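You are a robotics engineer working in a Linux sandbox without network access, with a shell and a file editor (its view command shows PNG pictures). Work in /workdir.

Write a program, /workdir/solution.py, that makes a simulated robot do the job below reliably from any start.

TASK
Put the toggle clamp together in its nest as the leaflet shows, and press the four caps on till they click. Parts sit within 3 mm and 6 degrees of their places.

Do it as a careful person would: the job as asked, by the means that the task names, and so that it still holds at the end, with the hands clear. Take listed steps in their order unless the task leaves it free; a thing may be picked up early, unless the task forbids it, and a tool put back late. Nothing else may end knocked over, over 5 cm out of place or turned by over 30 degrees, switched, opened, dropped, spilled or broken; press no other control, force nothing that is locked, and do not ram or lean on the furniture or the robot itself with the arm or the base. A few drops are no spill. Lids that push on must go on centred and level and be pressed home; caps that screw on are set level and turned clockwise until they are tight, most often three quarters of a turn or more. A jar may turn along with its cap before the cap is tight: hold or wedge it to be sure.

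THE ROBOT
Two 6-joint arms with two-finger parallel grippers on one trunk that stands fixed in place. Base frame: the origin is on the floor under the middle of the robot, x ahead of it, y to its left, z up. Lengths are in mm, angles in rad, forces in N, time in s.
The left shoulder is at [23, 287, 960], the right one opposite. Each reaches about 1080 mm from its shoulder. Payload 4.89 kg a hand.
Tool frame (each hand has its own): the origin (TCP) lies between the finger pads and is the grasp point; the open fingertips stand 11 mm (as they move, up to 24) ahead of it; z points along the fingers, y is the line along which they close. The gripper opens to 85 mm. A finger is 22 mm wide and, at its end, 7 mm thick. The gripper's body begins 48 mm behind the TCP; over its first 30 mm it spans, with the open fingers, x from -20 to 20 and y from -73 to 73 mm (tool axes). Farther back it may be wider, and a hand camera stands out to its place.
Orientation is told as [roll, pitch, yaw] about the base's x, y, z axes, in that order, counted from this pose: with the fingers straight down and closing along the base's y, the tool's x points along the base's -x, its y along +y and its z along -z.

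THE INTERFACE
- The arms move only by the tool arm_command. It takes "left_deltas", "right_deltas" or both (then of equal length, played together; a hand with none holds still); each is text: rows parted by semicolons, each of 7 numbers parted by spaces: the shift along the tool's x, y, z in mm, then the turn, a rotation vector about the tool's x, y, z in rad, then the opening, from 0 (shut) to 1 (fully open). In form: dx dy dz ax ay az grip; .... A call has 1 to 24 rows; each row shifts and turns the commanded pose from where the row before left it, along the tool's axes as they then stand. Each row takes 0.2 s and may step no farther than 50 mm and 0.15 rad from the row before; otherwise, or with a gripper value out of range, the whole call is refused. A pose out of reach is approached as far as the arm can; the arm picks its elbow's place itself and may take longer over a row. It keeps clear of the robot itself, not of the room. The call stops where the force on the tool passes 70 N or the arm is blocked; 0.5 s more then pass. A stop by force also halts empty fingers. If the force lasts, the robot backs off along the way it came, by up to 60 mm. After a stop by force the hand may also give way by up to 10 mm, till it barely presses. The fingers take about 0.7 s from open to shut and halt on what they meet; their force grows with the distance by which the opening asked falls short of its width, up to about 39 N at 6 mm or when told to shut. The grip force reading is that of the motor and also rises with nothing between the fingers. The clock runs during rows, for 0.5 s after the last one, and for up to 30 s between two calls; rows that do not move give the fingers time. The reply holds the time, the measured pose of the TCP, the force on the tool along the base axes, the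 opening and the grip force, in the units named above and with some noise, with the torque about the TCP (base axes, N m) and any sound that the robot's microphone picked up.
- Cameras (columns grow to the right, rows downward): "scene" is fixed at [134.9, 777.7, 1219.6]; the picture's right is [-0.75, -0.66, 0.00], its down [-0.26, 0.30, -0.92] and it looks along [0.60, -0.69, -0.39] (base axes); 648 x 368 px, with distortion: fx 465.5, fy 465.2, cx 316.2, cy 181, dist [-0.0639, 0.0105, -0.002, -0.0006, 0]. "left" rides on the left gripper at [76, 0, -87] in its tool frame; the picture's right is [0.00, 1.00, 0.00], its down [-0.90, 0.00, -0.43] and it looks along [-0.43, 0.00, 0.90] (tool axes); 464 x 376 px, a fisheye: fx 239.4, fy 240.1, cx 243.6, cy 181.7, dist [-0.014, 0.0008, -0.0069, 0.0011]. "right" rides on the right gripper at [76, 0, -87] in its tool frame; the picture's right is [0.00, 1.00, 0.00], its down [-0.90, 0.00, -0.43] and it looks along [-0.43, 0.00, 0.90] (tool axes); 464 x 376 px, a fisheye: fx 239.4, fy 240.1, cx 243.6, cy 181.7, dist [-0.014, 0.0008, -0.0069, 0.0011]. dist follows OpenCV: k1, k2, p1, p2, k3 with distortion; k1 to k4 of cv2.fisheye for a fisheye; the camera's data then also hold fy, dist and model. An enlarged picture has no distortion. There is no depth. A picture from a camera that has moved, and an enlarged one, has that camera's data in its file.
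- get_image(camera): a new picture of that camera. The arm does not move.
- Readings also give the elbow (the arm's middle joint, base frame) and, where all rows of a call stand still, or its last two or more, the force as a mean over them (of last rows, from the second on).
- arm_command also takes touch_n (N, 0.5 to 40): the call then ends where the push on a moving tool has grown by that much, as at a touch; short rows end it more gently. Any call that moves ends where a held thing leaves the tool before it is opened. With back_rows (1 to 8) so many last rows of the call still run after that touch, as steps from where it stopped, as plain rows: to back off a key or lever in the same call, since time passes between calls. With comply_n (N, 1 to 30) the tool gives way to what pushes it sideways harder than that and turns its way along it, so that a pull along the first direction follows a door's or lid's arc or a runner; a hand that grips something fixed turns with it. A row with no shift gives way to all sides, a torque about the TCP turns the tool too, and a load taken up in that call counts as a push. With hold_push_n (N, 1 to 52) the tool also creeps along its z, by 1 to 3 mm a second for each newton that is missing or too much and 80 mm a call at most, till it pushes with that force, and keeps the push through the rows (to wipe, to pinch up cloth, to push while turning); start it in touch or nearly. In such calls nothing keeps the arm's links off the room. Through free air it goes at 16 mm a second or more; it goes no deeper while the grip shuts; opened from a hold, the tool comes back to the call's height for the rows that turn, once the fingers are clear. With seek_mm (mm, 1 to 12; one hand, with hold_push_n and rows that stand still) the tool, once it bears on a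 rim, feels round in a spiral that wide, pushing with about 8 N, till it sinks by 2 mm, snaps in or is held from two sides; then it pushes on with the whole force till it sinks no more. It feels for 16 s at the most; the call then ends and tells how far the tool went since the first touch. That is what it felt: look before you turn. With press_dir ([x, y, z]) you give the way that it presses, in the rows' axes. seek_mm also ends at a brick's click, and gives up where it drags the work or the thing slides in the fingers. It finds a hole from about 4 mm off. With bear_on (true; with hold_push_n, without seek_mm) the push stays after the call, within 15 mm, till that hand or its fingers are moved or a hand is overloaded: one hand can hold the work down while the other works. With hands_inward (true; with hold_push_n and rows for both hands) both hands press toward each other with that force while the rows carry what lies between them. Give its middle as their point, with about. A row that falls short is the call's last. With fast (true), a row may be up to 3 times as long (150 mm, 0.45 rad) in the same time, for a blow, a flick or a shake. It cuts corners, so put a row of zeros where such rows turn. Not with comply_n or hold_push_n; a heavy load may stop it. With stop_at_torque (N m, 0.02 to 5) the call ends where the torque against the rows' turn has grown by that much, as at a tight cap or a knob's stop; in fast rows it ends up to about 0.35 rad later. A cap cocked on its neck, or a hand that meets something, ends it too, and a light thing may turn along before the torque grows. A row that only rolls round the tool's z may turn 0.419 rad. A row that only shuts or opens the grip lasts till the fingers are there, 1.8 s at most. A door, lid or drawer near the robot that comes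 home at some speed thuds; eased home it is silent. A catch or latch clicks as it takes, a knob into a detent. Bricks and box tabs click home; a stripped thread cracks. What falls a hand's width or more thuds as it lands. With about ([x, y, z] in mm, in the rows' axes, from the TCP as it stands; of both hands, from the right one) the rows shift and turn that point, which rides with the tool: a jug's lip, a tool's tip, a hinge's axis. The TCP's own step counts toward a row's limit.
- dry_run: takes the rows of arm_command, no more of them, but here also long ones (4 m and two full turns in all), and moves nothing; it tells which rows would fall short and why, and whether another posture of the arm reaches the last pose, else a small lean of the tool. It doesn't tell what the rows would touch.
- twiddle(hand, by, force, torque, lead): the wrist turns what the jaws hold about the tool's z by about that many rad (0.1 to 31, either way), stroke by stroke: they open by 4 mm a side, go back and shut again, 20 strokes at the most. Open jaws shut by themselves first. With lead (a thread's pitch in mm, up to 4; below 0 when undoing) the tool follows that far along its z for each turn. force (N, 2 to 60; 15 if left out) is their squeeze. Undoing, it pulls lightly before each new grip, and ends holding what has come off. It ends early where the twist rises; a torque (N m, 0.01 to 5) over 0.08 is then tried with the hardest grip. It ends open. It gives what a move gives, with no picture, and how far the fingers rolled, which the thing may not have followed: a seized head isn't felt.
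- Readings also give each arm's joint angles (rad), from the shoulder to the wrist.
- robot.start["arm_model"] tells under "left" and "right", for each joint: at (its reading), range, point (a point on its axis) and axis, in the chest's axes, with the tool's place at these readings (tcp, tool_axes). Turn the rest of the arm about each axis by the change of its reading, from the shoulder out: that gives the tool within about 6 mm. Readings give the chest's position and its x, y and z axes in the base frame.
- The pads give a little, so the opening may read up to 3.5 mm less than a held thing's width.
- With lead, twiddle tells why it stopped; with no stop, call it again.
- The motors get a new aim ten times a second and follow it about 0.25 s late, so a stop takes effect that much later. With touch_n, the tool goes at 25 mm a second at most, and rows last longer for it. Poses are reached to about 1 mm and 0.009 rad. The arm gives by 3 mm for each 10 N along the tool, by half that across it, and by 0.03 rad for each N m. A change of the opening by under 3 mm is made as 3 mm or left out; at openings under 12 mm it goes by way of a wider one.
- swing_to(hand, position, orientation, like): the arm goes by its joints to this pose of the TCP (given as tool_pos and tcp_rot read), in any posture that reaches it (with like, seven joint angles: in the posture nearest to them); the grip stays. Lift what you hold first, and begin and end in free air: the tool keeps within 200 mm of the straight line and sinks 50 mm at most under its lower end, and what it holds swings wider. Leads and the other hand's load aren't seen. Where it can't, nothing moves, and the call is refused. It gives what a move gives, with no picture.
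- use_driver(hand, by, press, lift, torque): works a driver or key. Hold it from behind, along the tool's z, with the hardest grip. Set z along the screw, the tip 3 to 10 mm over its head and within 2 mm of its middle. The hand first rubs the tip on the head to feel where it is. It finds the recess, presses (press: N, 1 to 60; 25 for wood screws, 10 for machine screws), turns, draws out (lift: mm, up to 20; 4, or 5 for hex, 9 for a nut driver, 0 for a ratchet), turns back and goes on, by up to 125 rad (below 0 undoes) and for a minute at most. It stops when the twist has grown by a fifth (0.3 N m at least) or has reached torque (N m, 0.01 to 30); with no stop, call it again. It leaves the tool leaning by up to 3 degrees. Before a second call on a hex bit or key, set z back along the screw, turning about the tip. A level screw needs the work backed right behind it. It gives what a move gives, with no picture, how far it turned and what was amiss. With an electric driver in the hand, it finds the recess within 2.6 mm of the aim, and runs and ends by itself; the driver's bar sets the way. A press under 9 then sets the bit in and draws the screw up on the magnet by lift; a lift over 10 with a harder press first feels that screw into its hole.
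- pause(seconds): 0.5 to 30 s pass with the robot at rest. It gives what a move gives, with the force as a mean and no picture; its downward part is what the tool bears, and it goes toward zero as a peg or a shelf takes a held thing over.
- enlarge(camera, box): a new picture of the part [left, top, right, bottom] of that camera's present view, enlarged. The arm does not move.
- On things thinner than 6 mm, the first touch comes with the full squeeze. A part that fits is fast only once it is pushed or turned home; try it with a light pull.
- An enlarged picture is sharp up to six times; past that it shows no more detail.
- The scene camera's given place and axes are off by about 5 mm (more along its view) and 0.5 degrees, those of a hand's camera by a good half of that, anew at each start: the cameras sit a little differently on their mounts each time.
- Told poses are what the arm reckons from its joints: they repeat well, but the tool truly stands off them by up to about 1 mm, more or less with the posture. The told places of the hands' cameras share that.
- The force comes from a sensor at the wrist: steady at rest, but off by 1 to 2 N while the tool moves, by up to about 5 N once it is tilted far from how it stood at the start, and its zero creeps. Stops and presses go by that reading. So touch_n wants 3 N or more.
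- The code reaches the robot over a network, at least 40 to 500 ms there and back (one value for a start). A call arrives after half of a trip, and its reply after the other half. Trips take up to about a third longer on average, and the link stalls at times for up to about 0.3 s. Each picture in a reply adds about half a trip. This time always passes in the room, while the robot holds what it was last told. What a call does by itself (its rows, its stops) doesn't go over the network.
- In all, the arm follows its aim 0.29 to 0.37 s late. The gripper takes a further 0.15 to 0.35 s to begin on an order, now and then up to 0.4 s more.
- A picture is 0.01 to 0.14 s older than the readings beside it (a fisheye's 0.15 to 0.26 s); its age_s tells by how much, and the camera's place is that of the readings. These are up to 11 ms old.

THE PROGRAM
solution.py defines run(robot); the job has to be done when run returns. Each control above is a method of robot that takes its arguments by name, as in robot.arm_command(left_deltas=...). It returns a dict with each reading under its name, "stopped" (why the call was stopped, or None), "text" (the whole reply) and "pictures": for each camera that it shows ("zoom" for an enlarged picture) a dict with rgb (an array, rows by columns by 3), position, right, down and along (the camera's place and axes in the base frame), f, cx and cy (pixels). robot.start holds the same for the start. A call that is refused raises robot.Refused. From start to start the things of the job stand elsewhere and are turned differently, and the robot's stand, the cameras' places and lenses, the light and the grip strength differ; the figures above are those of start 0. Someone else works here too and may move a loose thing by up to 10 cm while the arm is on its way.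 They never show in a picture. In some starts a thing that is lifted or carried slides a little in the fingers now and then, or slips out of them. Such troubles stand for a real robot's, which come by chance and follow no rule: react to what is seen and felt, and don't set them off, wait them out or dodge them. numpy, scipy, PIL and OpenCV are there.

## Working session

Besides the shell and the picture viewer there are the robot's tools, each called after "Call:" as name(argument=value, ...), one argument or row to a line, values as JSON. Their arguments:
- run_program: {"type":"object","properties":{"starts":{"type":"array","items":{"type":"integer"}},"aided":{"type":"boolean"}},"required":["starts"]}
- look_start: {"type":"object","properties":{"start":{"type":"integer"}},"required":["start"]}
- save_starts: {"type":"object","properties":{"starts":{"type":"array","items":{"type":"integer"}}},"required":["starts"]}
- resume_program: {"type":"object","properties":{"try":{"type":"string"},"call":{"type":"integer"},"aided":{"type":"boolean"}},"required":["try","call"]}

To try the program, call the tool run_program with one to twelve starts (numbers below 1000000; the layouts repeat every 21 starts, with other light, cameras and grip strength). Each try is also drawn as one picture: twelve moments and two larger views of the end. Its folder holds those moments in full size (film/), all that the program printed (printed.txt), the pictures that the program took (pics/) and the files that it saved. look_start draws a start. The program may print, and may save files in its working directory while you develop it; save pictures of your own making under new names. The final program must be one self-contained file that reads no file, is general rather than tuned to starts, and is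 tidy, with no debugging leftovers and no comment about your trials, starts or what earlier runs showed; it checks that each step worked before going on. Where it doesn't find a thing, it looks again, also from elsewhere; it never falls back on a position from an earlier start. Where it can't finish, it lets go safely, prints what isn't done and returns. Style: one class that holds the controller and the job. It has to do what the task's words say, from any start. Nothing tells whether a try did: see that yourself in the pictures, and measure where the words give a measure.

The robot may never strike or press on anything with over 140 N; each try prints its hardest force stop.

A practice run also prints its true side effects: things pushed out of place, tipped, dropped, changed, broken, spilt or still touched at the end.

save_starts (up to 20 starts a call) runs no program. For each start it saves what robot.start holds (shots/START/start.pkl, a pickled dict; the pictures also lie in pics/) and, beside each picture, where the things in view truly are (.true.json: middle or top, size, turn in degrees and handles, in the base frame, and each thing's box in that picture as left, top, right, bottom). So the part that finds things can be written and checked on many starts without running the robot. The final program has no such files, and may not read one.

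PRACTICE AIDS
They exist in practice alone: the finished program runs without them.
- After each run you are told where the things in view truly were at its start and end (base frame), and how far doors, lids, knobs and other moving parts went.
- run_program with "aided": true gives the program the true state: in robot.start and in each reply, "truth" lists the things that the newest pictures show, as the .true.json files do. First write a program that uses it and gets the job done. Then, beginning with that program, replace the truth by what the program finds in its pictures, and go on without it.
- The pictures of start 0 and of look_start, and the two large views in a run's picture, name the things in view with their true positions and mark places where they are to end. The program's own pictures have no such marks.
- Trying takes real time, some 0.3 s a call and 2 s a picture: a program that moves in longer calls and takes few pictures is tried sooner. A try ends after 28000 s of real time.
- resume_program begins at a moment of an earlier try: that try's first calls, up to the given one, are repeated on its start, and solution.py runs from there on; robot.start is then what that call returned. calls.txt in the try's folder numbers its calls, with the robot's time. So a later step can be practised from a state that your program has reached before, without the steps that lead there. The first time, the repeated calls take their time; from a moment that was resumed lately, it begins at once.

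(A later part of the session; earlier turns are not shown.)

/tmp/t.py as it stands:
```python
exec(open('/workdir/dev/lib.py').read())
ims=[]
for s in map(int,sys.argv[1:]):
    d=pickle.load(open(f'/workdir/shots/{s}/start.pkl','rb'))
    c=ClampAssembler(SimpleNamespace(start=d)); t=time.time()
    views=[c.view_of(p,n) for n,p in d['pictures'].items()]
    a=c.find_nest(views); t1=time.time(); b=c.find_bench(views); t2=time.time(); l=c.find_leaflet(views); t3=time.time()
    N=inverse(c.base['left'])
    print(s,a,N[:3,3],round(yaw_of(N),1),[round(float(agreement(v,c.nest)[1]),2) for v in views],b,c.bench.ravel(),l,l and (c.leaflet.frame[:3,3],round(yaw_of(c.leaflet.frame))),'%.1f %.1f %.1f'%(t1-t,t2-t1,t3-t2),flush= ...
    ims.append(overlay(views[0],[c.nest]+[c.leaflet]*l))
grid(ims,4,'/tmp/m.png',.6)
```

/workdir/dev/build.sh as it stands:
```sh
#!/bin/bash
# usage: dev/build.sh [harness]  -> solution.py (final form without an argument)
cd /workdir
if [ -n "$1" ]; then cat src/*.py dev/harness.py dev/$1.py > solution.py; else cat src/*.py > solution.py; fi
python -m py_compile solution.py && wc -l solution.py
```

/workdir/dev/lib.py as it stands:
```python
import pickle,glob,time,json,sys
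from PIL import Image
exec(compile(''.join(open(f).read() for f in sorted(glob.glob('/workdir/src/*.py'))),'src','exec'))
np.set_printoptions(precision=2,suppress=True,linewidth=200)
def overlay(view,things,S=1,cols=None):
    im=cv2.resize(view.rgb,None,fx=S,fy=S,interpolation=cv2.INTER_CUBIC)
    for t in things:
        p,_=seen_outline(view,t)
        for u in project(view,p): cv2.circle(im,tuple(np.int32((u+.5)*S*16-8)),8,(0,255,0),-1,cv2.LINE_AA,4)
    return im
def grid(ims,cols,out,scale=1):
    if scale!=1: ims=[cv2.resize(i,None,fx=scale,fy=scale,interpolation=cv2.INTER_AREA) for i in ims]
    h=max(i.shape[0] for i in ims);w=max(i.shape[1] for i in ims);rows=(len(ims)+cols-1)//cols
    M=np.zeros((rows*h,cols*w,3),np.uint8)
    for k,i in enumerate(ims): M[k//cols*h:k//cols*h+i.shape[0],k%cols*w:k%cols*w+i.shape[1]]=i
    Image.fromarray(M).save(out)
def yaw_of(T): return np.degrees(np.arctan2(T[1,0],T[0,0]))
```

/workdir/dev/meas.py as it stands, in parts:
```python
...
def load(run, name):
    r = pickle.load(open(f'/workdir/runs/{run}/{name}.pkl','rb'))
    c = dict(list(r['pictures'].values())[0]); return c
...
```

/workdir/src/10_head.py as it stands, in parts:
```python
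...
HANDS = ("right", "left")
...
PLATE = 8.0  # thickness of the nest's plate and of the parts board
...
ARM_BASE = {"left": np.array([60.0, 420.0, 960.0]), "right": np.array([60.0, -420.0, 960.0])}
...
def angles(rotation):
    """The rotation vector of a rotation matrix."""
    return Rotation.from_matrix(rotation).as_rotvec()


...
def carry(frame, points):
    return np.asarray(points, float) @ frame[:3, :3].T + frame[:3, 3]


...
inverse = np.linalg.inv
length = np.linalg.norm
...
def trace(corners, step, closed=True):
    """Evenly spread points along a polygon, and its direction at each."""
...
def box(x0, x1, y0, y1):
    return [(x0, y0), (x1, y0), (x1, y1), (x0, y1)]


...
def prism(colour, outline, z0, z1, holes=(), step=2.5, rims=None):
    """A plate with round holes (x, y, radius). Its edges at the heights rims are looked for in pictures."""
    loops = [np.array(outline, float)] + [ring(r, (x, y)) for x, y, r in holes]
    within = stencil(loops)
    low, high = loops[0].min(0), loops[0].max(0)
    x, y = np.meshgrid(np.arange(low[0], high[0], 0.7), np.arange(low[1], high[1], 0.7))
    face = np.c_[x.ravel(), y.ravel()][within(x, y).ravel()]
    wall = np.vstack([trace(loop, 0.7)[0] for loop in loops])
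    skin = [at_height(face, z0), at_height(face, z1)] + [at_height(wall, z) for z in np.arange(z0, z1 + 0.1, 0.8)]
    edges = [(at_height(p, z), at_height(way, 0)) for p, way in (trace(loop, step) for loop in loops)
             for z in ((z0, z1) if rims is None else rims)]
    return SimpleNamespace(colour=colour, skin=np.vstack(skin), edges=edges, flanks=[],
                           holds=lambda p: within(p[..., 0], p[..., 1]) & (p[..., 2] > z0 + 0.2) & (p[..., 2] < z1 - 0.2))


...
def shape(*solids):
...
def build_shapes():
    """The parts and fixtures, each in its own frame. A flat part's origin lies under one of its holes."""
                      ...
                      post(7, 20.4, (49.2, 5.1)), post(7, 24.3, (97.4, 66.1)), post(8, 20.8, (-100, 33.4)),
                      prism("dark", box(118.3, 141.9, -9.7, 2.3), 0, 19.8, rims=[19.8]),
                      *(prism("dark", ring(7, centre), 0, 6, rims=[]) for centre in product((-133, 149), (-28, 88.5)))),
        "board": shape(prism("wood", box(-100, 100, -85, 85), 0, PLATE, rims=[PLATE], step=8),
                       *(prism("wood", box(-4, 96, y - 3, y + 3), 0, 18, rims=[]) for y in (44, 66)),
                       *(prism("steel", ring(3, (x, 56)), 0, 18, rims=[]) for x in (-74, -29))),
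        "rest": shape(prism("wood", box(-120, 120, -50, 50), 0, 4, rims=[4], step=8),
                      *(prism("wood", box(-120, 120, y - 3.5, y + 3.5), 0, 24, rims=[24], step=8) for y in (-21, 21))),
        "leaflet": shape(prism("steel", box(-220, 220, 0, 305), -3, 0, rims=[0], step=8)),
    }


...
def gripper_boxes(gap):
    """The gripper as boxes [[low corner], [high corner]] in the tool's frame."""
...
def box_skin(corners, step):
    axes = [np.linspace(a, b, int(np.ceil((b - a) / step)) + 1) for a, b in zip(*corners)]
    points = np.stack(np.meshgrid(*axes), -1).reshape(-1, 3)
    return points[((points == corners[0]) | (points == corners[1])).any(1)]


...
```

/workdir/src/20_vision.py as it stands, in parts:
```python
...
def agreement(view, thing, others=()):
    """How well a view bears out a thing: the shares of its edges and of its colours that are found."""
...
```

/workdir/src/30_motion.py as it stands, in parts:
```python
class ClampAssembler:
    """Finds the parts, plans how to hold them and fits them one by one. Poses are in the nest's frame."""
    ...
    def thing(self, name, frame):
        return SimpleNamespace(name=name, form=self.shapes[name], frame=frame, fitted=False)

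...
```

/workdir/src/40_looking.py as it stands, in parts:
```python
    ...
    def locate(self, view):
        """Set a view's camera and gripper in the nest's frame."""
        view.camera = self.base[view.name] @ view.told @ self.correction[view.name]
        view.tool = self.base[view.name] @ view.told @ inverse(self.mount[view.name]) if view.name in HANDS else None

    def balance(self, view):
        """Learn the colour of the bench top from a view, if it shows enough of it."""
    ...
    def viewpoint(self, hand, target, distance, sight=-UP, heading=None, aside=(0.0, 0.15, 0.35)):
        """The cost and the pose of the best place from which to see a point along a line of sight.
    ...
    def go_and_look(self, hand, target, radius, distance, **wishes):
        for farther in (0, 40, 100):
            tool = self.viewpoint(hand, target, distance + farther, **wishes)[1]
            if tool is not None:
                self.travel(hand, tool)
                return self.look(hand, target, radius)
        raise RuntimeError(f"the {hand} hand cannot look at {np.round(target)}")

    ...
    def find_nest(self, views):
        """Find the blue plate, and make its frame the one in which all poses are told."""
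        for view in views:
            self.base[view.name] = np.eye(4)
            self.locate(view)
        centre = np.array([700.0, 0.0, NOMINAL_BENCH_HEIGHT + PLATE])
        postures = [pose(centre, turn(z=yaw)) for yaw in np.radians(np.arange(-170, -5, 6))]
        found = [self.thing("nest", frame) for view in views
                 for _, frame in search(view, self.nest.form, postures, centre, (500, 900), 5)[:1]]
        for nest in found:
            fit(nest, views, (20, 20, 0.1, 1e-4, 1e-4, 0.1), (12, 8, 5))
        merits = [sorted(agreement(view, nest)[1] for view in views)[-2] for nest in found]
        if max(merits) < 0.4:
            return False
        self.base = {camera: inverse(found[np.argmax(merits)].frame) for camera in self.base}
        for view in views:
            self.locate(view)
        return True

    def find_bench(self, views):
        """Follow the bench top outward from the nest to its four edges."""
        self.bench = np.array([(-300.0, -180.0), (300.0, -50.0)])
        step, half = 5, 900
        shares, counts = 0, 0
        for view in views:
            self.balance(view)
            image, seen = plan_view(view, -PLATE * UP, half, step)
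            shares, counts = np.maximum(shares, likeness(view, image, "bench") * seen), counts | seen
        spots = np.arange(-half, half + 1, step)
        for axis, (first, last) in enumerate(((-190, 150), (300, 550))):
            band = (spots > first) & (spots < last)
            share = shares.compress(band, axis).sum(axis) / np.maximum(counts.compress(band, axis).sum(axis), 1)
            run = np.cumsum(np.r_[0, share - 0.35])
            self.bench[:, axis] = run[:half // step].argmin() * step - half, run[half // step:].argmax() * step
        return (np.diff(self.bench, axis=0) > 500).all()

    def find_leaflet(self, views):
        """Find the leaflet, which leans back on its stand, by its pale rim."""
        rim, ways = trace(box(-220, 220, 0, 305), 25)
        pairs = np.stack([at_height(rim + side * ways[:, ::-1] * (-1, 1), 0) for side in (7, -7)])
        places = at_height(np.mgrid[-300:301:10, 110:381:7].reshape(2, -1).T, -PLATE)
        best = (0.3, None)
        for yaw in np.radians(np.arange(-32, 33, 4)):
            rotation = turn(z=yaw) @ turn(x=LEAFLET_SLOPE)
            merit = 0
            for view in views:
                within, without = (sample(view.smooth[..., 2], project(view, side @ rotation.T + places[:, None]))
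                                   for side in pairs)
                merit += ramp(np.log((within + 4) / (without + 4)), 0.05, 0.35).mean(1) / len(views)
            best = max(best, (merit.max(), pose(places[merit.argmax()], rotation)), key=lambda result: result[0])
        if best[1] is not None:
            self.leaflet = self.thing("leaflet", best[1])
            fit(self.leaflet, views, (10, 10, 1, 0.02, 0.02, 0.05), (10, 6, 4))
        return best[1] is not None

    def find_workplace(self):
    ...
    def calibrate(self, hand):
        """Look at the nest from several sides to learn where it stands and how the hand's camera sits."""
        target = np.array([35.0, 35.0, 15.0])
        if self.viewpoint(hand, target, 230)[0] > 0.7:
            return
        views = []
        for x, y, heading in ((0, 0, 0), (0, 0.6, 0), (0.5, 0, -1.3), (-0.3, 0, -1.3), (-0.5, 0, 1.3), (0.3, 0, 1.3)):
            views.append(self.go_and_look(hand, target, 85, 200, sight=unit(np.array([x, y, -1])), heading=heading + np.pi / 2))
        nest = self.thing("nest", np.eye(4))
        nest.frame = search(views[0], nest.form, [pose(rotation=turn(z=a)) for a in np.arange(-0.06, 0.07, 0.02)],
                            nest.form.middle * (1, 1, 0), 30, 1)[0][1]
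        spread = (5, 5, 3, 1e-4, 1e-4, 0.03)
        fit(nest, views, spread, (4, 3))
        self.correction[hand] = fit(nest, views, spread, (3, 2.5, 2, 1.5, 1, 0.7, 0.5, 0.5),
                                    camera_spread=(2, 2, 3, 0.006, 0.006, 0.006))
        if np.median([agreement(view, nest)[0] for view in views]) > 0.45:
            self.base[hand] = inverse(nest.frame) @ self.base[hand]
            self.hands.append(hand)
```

View /tmp/m.png

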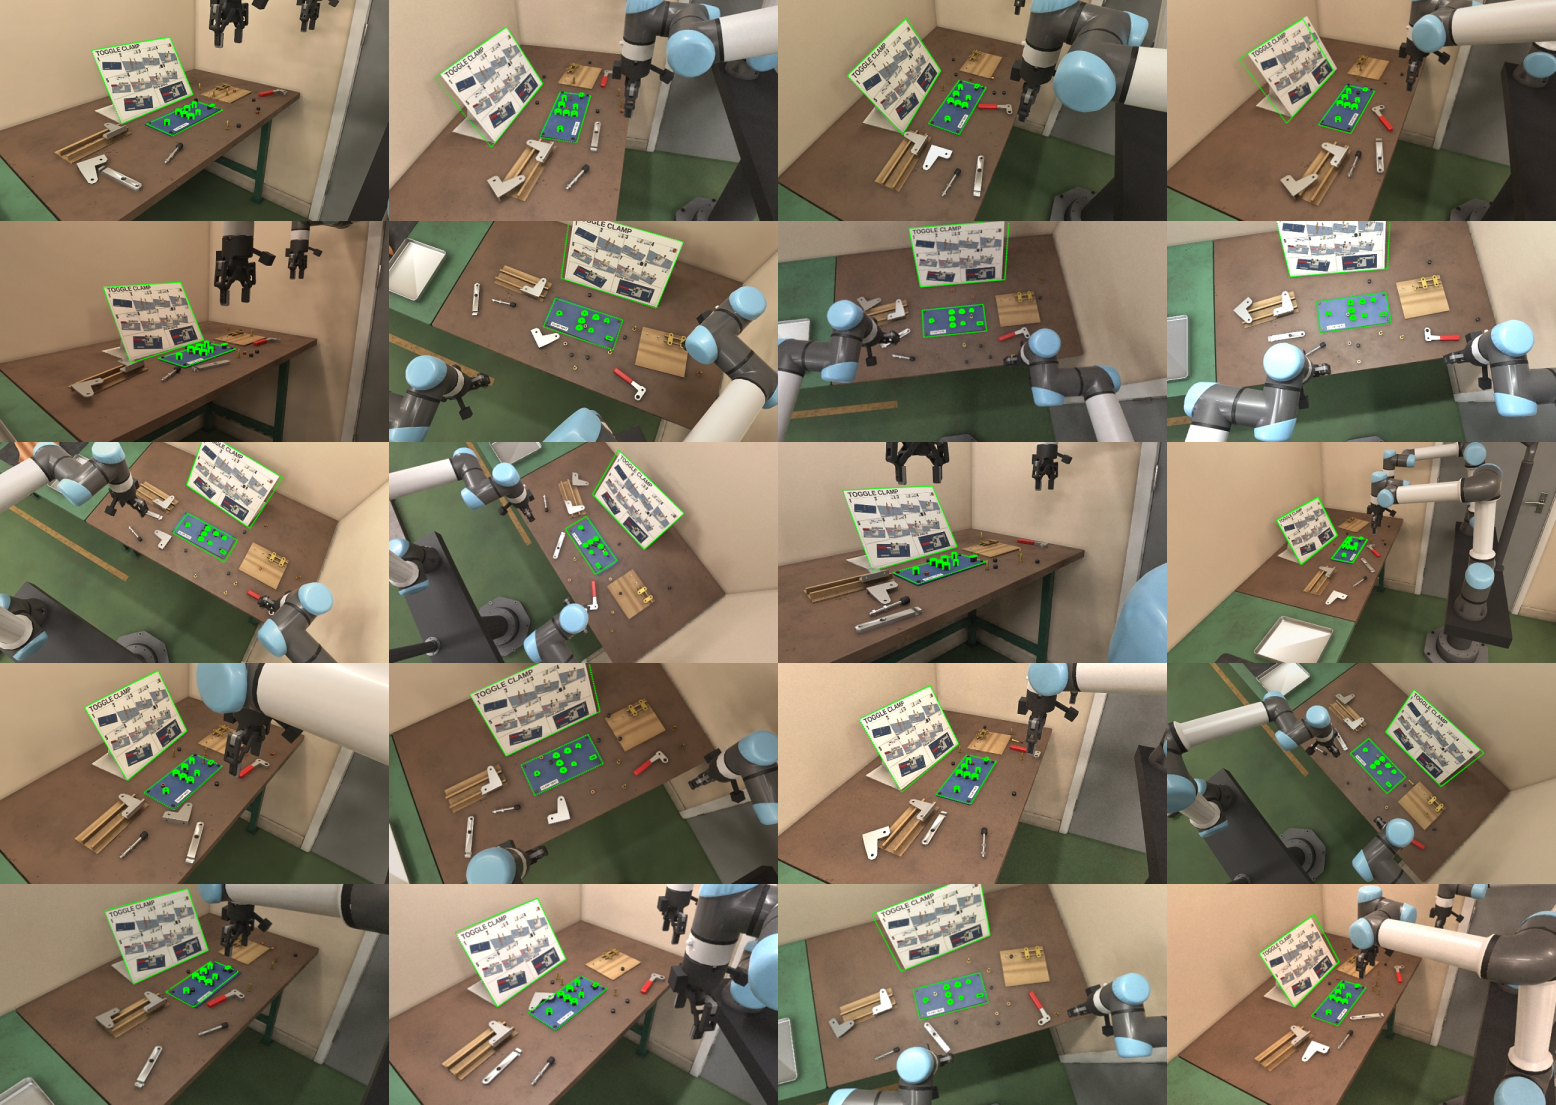

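```bash
cd /workdir && python - <<'E'
s=open('/workdir/src/10_head.py').read()
s=s.replace('''    x, y = np.meshgrid(np.arange(low[0], high[0], 0.7), np.arange(low[1], high[1], 0.7))
''','''    grain = max(0.7, max(high - low) / 450)
    x, y = np.meshgrid(np.arange(low[0], high[0], grain), np.arange(low[1], high[1], grain))
''')
s=s.replace("trace(loop, 0.7)[0] for loop in loops","trace(loop, grain)[0] for loop in loops")
s=s.replace('''        "leaflet": shape(''','''        "bench": shape(prism("bench", box(-590, 610, -220, 480), -PLATE - 3, -PLATE, rims=[-PLATE], step=20)),
        "leaflet": shape(''')
open('/workdir/src/10_head.py','w').write(s)
s=open('/workdir/src/40_looking.py').read()
i=s.index('    def find_bench'); j=s.index('    def find_leaflet')
s=s[:i]+'''    def find_bench(self, views):
        """Find the edges of the bench to which the nest is bolted."""
        bench = self.thing("bench", np.eye(4))
        fit(bench, views, (15, 15, 0.1, 1e-4, 1e-4, 0.005), (30, 15, 8))
        corners = carry(bench.frame, bench.form.points)[:, :2]
        self.bench = np.array([corners.min(0), corners.max(0)])
        for view in views:
            self.balance(view)
        return max(agreement(view, bench)[1] for view in views) > 0.2

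'''+s[j:]
s=s.replace('''merits = [sorted(agreement(view, nest)[1] for view in views)[-2] for nest in found]
        if max(merits) < 0.4:''','''merits = [np.mean([agreement(view, nest)[1] for view in views]) for nest in found]
        if max(merits) < 0.2:''')
s=s.replace('''        if np.median([agreement(view, nest)[0] for view in views]) > 0.45:''','''        if np.median([agreement(view, nest)[0] for view in views]) > 0.4:''')
s+='''
    def tiles(self):
        """Points of the bench from which pictures cover all that the hands can reach."""
        low, high = self.bench
        columns = np.linspace(low[0] + 200, high[0] - 175, 5)
        return [np.array([x, y, -PLATE]) for k, x in enumerate(columns) for y in (low[1] + 135, low[1] + 360)[::(-1) ** k]]

    def best_hand(self, target, distance, **wishes):
        """The hand that can best look at a point."""
        return min(self.hands, key=lambda hand: self.viewpoint(hand, target, distance, **wishes)[0]
                   + length(carry(inverse(self.base[hand]), target) - ARM_BASE[hand]) / 2000)
'''
open('/workdir/src/40_looking.py','w').write(s)
E
cat > dev/harness.py <<'E'


# ================================================================ development harness
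import pickle, time, traceback
np.set_printoptions(precision=2, suppress=True, linewidth=200)
_count = [0]
_t0 = time.process_time()
def log(*a): print('[%d %.0f]' % (_count[0], time.process_time() - _t0), *a, flush=True)
class Counting:
    def __init__(s, robot): s._r = robot; s.start = robot.start; s.Refused = robot.Refused
    def __getattr__(s, name):
        f = getattr(s._r, name)
        def g(**kw):
            _count[0] += 1
            r = f(**kw)
            if r.get('stopped') or 'reach' in r['text'] or 'sound' in r['text'] or 'hear' in r['text'] or 'seek_mm' in kw:
                log('REPLY', name, {k: v for k, v in kw.items() if 'deltas' not in k}, r['stopped'], '|',
                    ' / '.join(l for l in r['text'].split('\n') if not l.startswith(('left_', 'right_', 'chest', 't:'))))
            return r
        return g
def dump(name, obj):
    with open(name + '.pkl', 'wb') as f: pickle.dump(obj, f)
def slim(view):
    return {k: v for k, v in vars(view).items() if k != 'smooth'}
def state(c):
    return dict(base=c.base, correction=c.correction, bench=c.bench, hands=list(c.hands), bench_colour=dict(c.bench_colour), gap=dict(c.gap), mount=c.mount,
                leaflet=None if c.leaflet is None else c.leaflet.frame, readings={k: v for k, v in c.readings.items() if k not in ('pictures', 'arm_model')},
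                things=[{k: v for k, v in vars(t).items() if k != 'form'} for t in c.things],
                held=None if c.held is None else {k: v for k, v in vars(c.held).items() if k != 'form'})
_look = ClampAssembler.look
def _logged_look(self, *a, **k):
    view = _look(self, *a, **k)
    dump('v%04d' % _count[0], dict(view=slim(view), state=state(self)))
    return view
ClampAssembler.look = _logged_look
E
cat > dev/collect.py <<'E'
def run(robot):
    c = ClampAssembler(Counting(robot))
    t = time.time()
    c.find_workplace(); log('bench', c.bench.ravel(), 'leaflet', c.leaflet.frame[:3, 3])
    for hand in HANDS:
        c.calibrate(hand)
        log(hand, c.hands, inverse(c.base[hand])[:3, 3], np.degrees(angles(c.base[hand][:3,:3])), c.correction[hand][:3, 3], 1000 * angles(c.correction[hand][:3, :3]), time.time() - t)
    for p in c.tiles():
        w = dict(aside=(0.14,))
        hand = c.best_hand(p, 380, **w)
        c.go_and_look(hand, p, 150, 380, **w)
        log('tile', p, hand, time.time() - t)
    dump('final', state(c))
E
dev/build.sh collect && python /tmp/t.py 0 5 6 8 15 18 19
```

```text
873 solution.py
0 True [795.82  21.26 748.01] -89.6 [0.74, 0.5, 0.67] True [-595.39 -232.25  609.11  475.6 ] True (array([ 19.28, 174.79,  -7.51]), 2) 1.7 0.1 0.4
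5 True [ 599.44 -511.54  747.99] -132.6 [0.4, 0.18, 0.67] True [-591.29 -225.24  614.77  485.33] True (array([ 61.2 , 204.59,  -6.88]), -1) 1.7 0.1 0.4
6 True [788.   -78.9  747.98] -89.7 [0.35, 0.44, 0.69] True [-599.83 -220.46  602.71  483.96] True (array([ 66.16, 225.76,  -8.  ]), -1) 1.7 0.1 0.4
8 True [785.11 -25.98 748.01] -90.9 [0.43, 0.47, 0.64] True [-593.58 -220.61  613.5   491.74] True (array([-22.71, 231.95,  -8.03]), -9) 1.8 0.1 0.5
15 True [790.3   18.68 747.97] -90.4 [0.37, 0.54, 0.69] True [-591.94 -223.38  609.21  478.61] True (array([108.11, 208.24,  -8.29]), 1) 1.7 0.1 0.5
18 True [784.36  17.83 747.96] -90.4 [0.21, 0.56, 0.5] True [-591.95 -220.88  611.28  484.74] True (array([ 56.9 , 234.45,  -7.54]), 9) 1.8 0.1 0.5
19 True [785.44  24.38 747.99] -90.9 [0.62, 0.41, 0.62] True [-600.24 -224.21  605.81  486.34] True (array([ 85.51, 215.18,  -9.54]), 0) 1.8 0.1 0.5
```

Call:
run_program(
  starts=[1,5,14],
)

```text
start 1: the program ran to its end; ended at 85 s after 48 calls; force stops 0; side effects: none; picture: runs/007_start1/film.png
truly, at the start (base frame, mm): pivot pin middle [606.0, -95.0, 758.0], turned -101.0 degrees; pivot pin middle [627.0, -168.0, 758.0], turned 123.0 degrees; pivot pin middle [826.0, -80.0, 766.0], turned -98.0 degrees; pivot pin middle [843.0, -212.0, 766.0], turned 140.0 degrees; lower base cheek middle [909.0, 394.0, 757.0], turned 140.0 degrees; toggle link middle [881.0, -316.0, 760.0], turned -95.0 degrees; bronze bush middle [601.0, -52.0, 746.0], turned 27.0 degrees; upper base cheek middle [864.0, 254.0, 773.0], turned -97.0 degrees; toggle link middle [877.0, -368.0, 760.0], turned -95.0 degrees; bronze bush middle [826.0, -8.0, 754.0], turned -129.0 degrees; clamp arm middle [680.0, 119.0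, 746.0], turned 94.0 degrees; clamp handle middle [689.0, -289.0, 749.0], turned -90.0 degrees; clamp spindle middle [705.0, 321.0, 748.0], turned -25.0 degrees; push cap middle [964.0, -32.0, 746.0], turned -5.0 degrees; push cap middle [699.0, -30.0, 746.0], turned -177.0 degrees; push cap middle [1003.0, -245.0, 746.0], turned -151.0 degrees
truly, at the end (base frame, mm): pivot pin middle [606.0, -95.0, 758.0], turned -101.0 degrees; pivot pin middle [627.0, -168.0, 758.0], turned 123.0 degrees; pivot pin middle [826.0, -80.0, 766.0], turned -98.0 degrees; pivot pin middle [843.0, -212.0, 766.0], turned 140.0 degrees; lower base cheek middle [909.0, 394.0, 757.0], turned 140.0 degrees; toggle link middle [881.0, -316.0, 760.0], turned -95.0 degrees; bronze bush middle [601.0, -52.0, 746.0], turned 27.0 degrees; upper base cheek middle [864.0, 254.0, 773.0], turned -97.0 degrees; toggle link middle [877.0, -368.0, 760.0], turned -95.0 degrees; bronze bush middle [826.0, -8.0, 754.0], turned -129.0 degrees; clamp arm middle [680.0, 119.0, 746.0], turned 94.0 degrees; clamp handle middle [689.0, -289.0, 749.0], turned -90.0 degrees; clamp spindle middle [705.0, 321.0, 748.0], turned -25.0 degrees; push cap middle [964.0, -32.0, 746.0], turned -5.0 degrees; push cap middle [699.0, -30.0, 746.0], turned -177.0 degrees; push cap middle [1003.0, -245.0, 746.0], turned -151.0 degrees
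[0 3] bench [-591.44 -228.67  617.2   486.45] leaflet [ -3.07 231.28  -6.75]
[13 4] right ['right'] [787.26  21.33 747.13] [-0.    0.   89.63] [0.67 3.17 0.82] [ 0.76  1.46 -7.78] 34.84919190406799
[27 6] left ['right', 'left'] [787.64  21.54 749.13] [-0.   -0.   89.84] [-1.12  0.11 -2.52] [-2.49  1.   -0.89] 67.94717383384705
[29 6] tile [-391.44  -93.67   -8.  ] left 73.4734148979187
[31 6] tile [-391.44  131.33   -8.  ] left 76.32800197601318
[33 6] tile [-183.03  131.33   -8.  ] left 79.2804183959961
[35 6] tile [-183.03  -93.67   -8.  ] left 83.02672934532166
[37 6] tile [ 25.38 -93.67  -8.  ] left 86.16725707054138
[39 6] tile [ 25.38 131.33  -8.  ] left 89.4068329334259
[42 6] tile [233.79 131.33  -8.  ] right 97.4811282157898
[44 6] tile [233.79 -93.67  -8.  ] right 100.29988241195679
[46 6] tile [442.2  -93.67  -8.  ] right 103.41641187667847
[48 6] tile [442.2  131.33  -8.  ] right 106.61160707473755

start 5: the program ran to its end; ended at 57 s after 33 calls; force stops 0; side effects: none; picture: runs/007_start5/film.png
truly, at the start (base frame, mm): pivot pin middle [508.0, -718.0, 758.0], turned -140.0 degrees; pivot pin middle [458.0, -582.0, 758.0], turned -117.0 degrees; pivot pin middle [237.0, -868.0, 758.0], turned -135.0 degrees; pivot pin middle [455.0, -427.0, 758.0], turned 20.0 degrees; lower base cheek middle [631.0, -371.0, 742.0], turned -176.0 degrees; toggle link middle [407.0, -830.0, 760.0], turned -128.0 degrees; bronze bush middle [562.0, -431.0, 746.0], turned -88.0 degrees; upper base cheek middle [854.0, -407.0, 773.0], turned -137.0 degrees; toggle link middle [375.0, -871.0, 760.0], turned -128.0 degrees; bronze bush middle [597.0, -535.0, 754.0], turned 10.0 degrees; clamp arm middle [904.0, -151.0, 746.0], turned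 160.0 degrees; clamp handle middle [315.0, -588.0, 749.0], turned -151.0 degrees; clamp spindle middle [840.0, -256.0, 748.0], turned -39.0 degrees; push cap middle [510.0, -436.0, 746.0], turned -87.0 degrees; push cap middle [475.0, -491.0, 746.0], turned -165.0 degrees; push cap middle [491.0, -667.0, 746.0], turned -86.0 degrees
truly, at the end (base frame, mm): pivot pin middle [508.0, -718.0, 758.0], turned -140.0 degrees; pivot pin middle [458.0, -582.0, 758.0], turned -117.0 degrees; pivot pin middle [237.0, -868.0, 758.0], turned -135.0 degrees; pivot pin middle [455.0, -427.0, 758.0], turned 20.0 degrees; lower base cheek middle [631.0, -371.0, 742.0], turned -176.0 degrees; toggle link middle [407.0, -830.0, 760.0], turned -128.0 degrees; bronze bush middle [562.0, -431.0, 746.0], turned -88.0 degrees; upper base cheek middle [854.0, -407.0, 773.0], turned -137.0 degrees; toggle link middle [375.0, -871.0, 760.0], turned -128.0 degrees; bronze bush middle [597.0, -535.0, 754.0], turned 10.0 degrees; clamp arm middle [904.0, -151.0, 746.0], turned 160.0 degrees; clamp handle middle [315.0, -588.0, 749.0], turned -151.0 degrees; clamp spindle middle [840.0, -256.0, 748.0], turned -39.0 degrees; push cap middle [510.0, -436.0, 746.0], turned -87.0 degrees; push cap middle [475.0, -491.0, 746.0], turned -165.0 degrees; push cap middle [491.0, -667.0, 746.0], turned -86.0 degrees
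[0 3] bench [-591.29 -225.24  614.77  485.33] leaflet [ 61.2  204.59  -6.88]
[13 4] right ['right'] [ 606.26 -506.83  747.03] [ -0.    -0.   134.71] [-0.33 -0.47  0.64] [-4.6   2.69 -2.66] 36.57885193824768
[13 4] left ['right'] [ 599.44 -511.54  747.99] [ -0.    -0.   132.58] [0. 0. 0.] [0. 0. 0.] 36.58399748802185
[15 4] tile [-391.29  -90.24   -8.  ] right 42.54871606826782
[17 4] tile [-391.29  134.76   -8.  ] right 46.24000525474548
[19 4] tile [-183.53  134.76   -8.  ] right 50.35584902763367
[21 4] tile [-183.53  -90.24   -8.  ] right 53.76237368583679
[23 5] tile [ 24.24 -90.24  -8.  ] right 57.4067497253418
[25 5] tile [ 24.24 134.76  -8.  ] right 60.848620653152466
[27 5] tile [232.   134.76  -8.  ] right 64.46113681793213
[29 5] tile [232.   -90.24  -8.  ] right 67.71393394470215
[31 5] tile [439.77 -90.24  -8.  ] right 71.53496026992798
[33 5] tile [439.77 134.76  -8.  ] right 75.45190477371216

start 14: the program ran to its end; ended at 99 s after 48 calls; force stops 0; side effects: none; picture: runs/007_start14/film.png
truly, at the start (base frame, mm): pivot pin middle [931.0, -261.0, 758.0], turned -95.0 degrees; pivot pin middle [719.0, -463.0, 745.0], turned 118.0 degrees; pivot pin middle [758.0, -530.0, 758.0], turned 102.0 degrees; pivot pin middle [651.0, -309.0, 758.0], turned -139.0 degrees; lower base cheek middle [939.0, 345.0, 745.0], turned 45.0 degrees; toggle link middle [887.0, -420.0, 760.0], turned -88.0 degrees; bronze bush middle [835.0, -178.0, 754.0], turned 26.0 degrees; upper base cheek middle [896.0, 177.0, 773.0], turned -92.0 degrees; toggle link middle [888.0, -472.0, 760.0], turned -88.0 degrees; bronze bush middle [687.0, -465.0, 746.0], turned 67.0 degrees; clamp arm middle [812.0, 217.0, 746.0], turned -88.0 degrees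; clamp handle middle [652.0, -367.0, 749.0], turned 177.0 degrees; clamp spindle middle [643.0, 214.0, 748.0], turned 18.0 degrees; push cap middle [618.0, -56.0, 746.0], turned 140.0 degrees; push cap middle [917.0, -157.0, 746.0], turned 68.0 degrees; push cap middle [911.0, -550.0, 746.0], turned 48.0 degrees
truly, at the end (base frame, mm): pivot pin middle [931.0, -261.0, 758.0], turned -95.0 degrees; pivot pin middle [719.0, -463.0, 745.0], turned 118.0 degrees; pivot pin middle [758.0, -530.0, 758.0], turned 102.0 degrees; pivot pin middle [651.0, -309.0, 758.0], turned -139.0 degrees; lower base cheek middle [939.0, 345.0, 745.0], turned 45.0 degrees; toggle link middle [887.0, -420.0, 760.0], turned -88.0 degrees; bronze bush middle [835.0, -178.0, 754.0], turned 26.0 degrees; upper base cheek middle [896.0, 177.0, 773.0], turned -92.0 degrees; toggle link middle [888.0, -472.0, 760.0], turned -88.0 degrees; bronze bush middle [687.0, -465.0, 746.0], turned 67.0 degrees; clamp arm middle [812.0, 217.0, 746.0], turned -88.0 degrees; clamp handle middle [652.0, -367.0, 749.0], turned 177.0 degrees; clamp spindle middle [643.0, 214.0, 748.0], turned 18.0 degrees; push cap middle [618.0, -56.0, 746.0], turned 140.0 degrees; push cap middle [917.0, -157.0, 746.0], turned 68.0 degrees; push cap middle [1035.0, -399.0, 746.0], turned 5.0 degrees
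[0 3] bench [-595.75 -221.17  604.97  480.08] leaflet [ 30.92 208.77  -9.22]
[13 4] right ['right'] [786.54 -80.65 748.21] [-0.   0.  90.1] [ 0.7   1.34 -0.19] [-2.05 -1.25 -2.46] 38.011006355285645
[27 5] left ['right', 'left'] [787.72 -79.73 748.15] [ 0.   -0.   89.94] [-0.77  1.39 -1.72] [-9.45  3.21 -3.98] 74.15022397041321
[29 5] tile [-395.75  -86.17   -8.  ] left 79.31417441368103
[31 5] tile [-395.75  138.83   -8.  ] left 82.73731803894043
[33 6] tile [-189.32  138.83   -8.  ] left 86.60253715515137
[35 6] tile [-189.32  -86.17   -8.  ] left 90.03030180931091
[38 6] tile [ 17.11 -86.17  -8.  ] right 98.14391136169434
[40 6] tile [ 17.11 138.83  -8.  ] right 103.88704228401184
[42 6] tile [223.54 138.83  -8.  ] right 107.31269264221191
[44 6] tile [223.54 -86.17  -8.  ] right 110.93496584892273
[46 6] tile [429.97 -86.17  -8.  ] right 114.56217741966248
[48 6] tile [429.97 138.83  -8.  ] right 118.81576085090637
```

```bash
cd /workdir && ls -l --time-style=full-iso solution.py runs/007_start*/v0003.pkl runs/007_start*/final.pkl runs/007_start*/film.png 2>&1| awk '{print $7,$9}'; ls runs/007_start1; cat >> dev/lib.py <<'E'
def restore(st, start=None):
    c=ClampAssembler.__new__(ClampAssembler)
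    global _SH
    if '_SH' not in globals(): _SH=build_shapes()
    c.shapes=_SH; c.robot=SimpleNamespace(start=start)
    for k in ('base','correction','bench','hands','bench_colour','gap','mount','readings'): setattr(c,k,st[k])
    c.hull=np.vstack([box_skin(corners, 40) for corners in gripper_boxes(FULL_GAP)])
    c.nest=c.thing('nest',np.eye(4)); c.leaflet=c.thing('leaflet',st['leaflet'])
    def th(t): return SimpleNamespace(form=c.shapes[t['name']],**t)
    c.things=[th(t) for t in st['things']]; c.held=st['held'] and th(st['held'])
    return c
def load_view(f):
    d=pickle.load(open(f,'rb')); v=SimpleNamespace(**d['view']); v.smooth=cv2.GaussianBlur(np.float32(v.rgb),(0,0),0.7)
    return v,d['state']
def load_run(r):
    vs=[load_view(f)[0] for f in sorted(glob.glob(f'/workdir/runs/{r}/v*.pkl'))]
    c=restore(pickle.load(open(f'/workdir/runs/{r}/final.pkl','rb')))
    for v in vs: c.locate(v)
    return c,vs
E
cat > /tmp/t2.py <<'E'
exec(open('/workdir/dev/lib.py').read())
c,vs=load_run('007_start1')
print([np.round(agreement(v,c.nest),2) for v in vs[:12]])
grid([overlay(v,[c.nest]) for v in vs[:6]]+[v.rgb for v in vs[12:]],4,'/tmp/m.png',.8)
E
python /tmp/t2.py
```

```text
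00:00:00.000000000 runs/007_start1/film.png
05:04:16.819522185 runs/007_start1/final.pkl
05:02:42.310384787 runs/007_start1/v0003.pkl
00:00:00.000000000 runs/007_start14/film.png
05:04:26.446261571 runs/007_start14/final.pkl
05:02:40.898853587 runs/007_start14/v0003.pkl
00:00:00.000000000 runs/007_start5/film.png
05:03:46.756103582 runs/007_start5/final.pkl
05:02:43.989437398 runs/007_start5/v0003.pkl
05:00:23.873616099 solution.py
calls.txt
film
film.png
final.pkl
pics
printed.txt
solution.py
v0003.pkl
v0005.pkl
v0007.pkl
v0009.pkl
v0011.pkl
v0013.pkl
v0016.pkl
v0018.pkl
v0020.pkl
v0022.pkl
v0025.pkl
v0027.pkl
v0029.pkl
v0031.pkl
v0033.pkl
v0035.pkl
v0037.pkl
v0039.pkl
v0042.pkl
v0044.pkl
v0046.pkl
v0048.pkl
[array([0.92, 0.49], dtype=float32), array([0.98, 0.65], dtype=float32), array([0.97, 0.76], dtype=float32), array([0.91, 0.48], dtype=float32), array([0.96, 0.51], dtype=float32), array([0.96, 0.53], dtype=float32), array([0.89, 0.56], dtype=float32), array([0.98, 0.72], dtype=float32), array([0.94, 0.69], dtype=float32), array([0.9 , 0.56], dtype=float32), array([0.97, 0.47], dtype=float32), array([0.97, 0.63], dtype=float32)]
```

View /tmp/m.png

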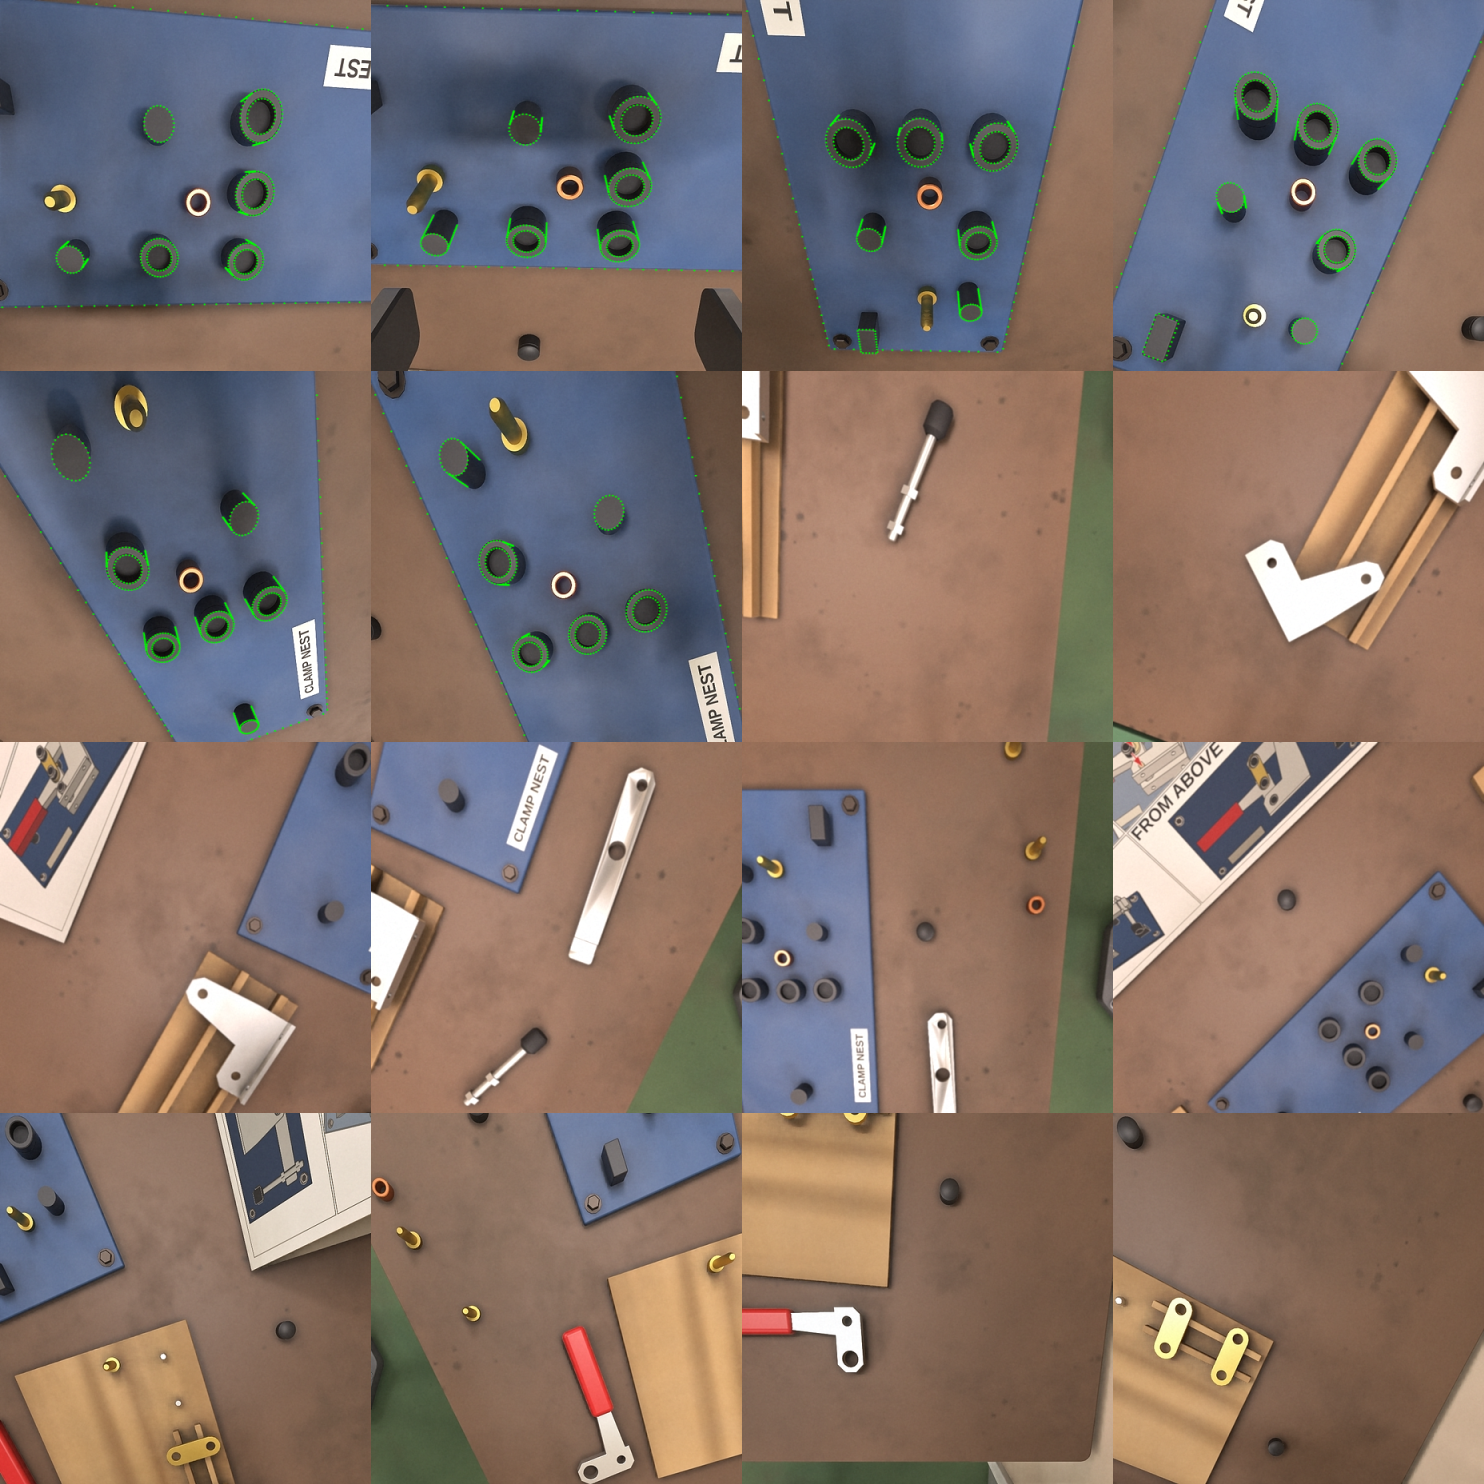

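```bash
cd /workdir && python - <<'E'
s=open('dev/harness.py').read()
s=s.replace("""def log(*a): print('[%d %.0f]' % (_count[0], time.process_time() - _t0), *a, flush=True)""","""def log(*a):
    with open('log.txt', 'a') as f: print('[%d %.0f]' % (_count[0], time.process_time() - _t0), *a, file=f)""")
open('dev/harness.py','w').write(s)
E
dev/build.sh collect
```

```text
874 solution.py
```

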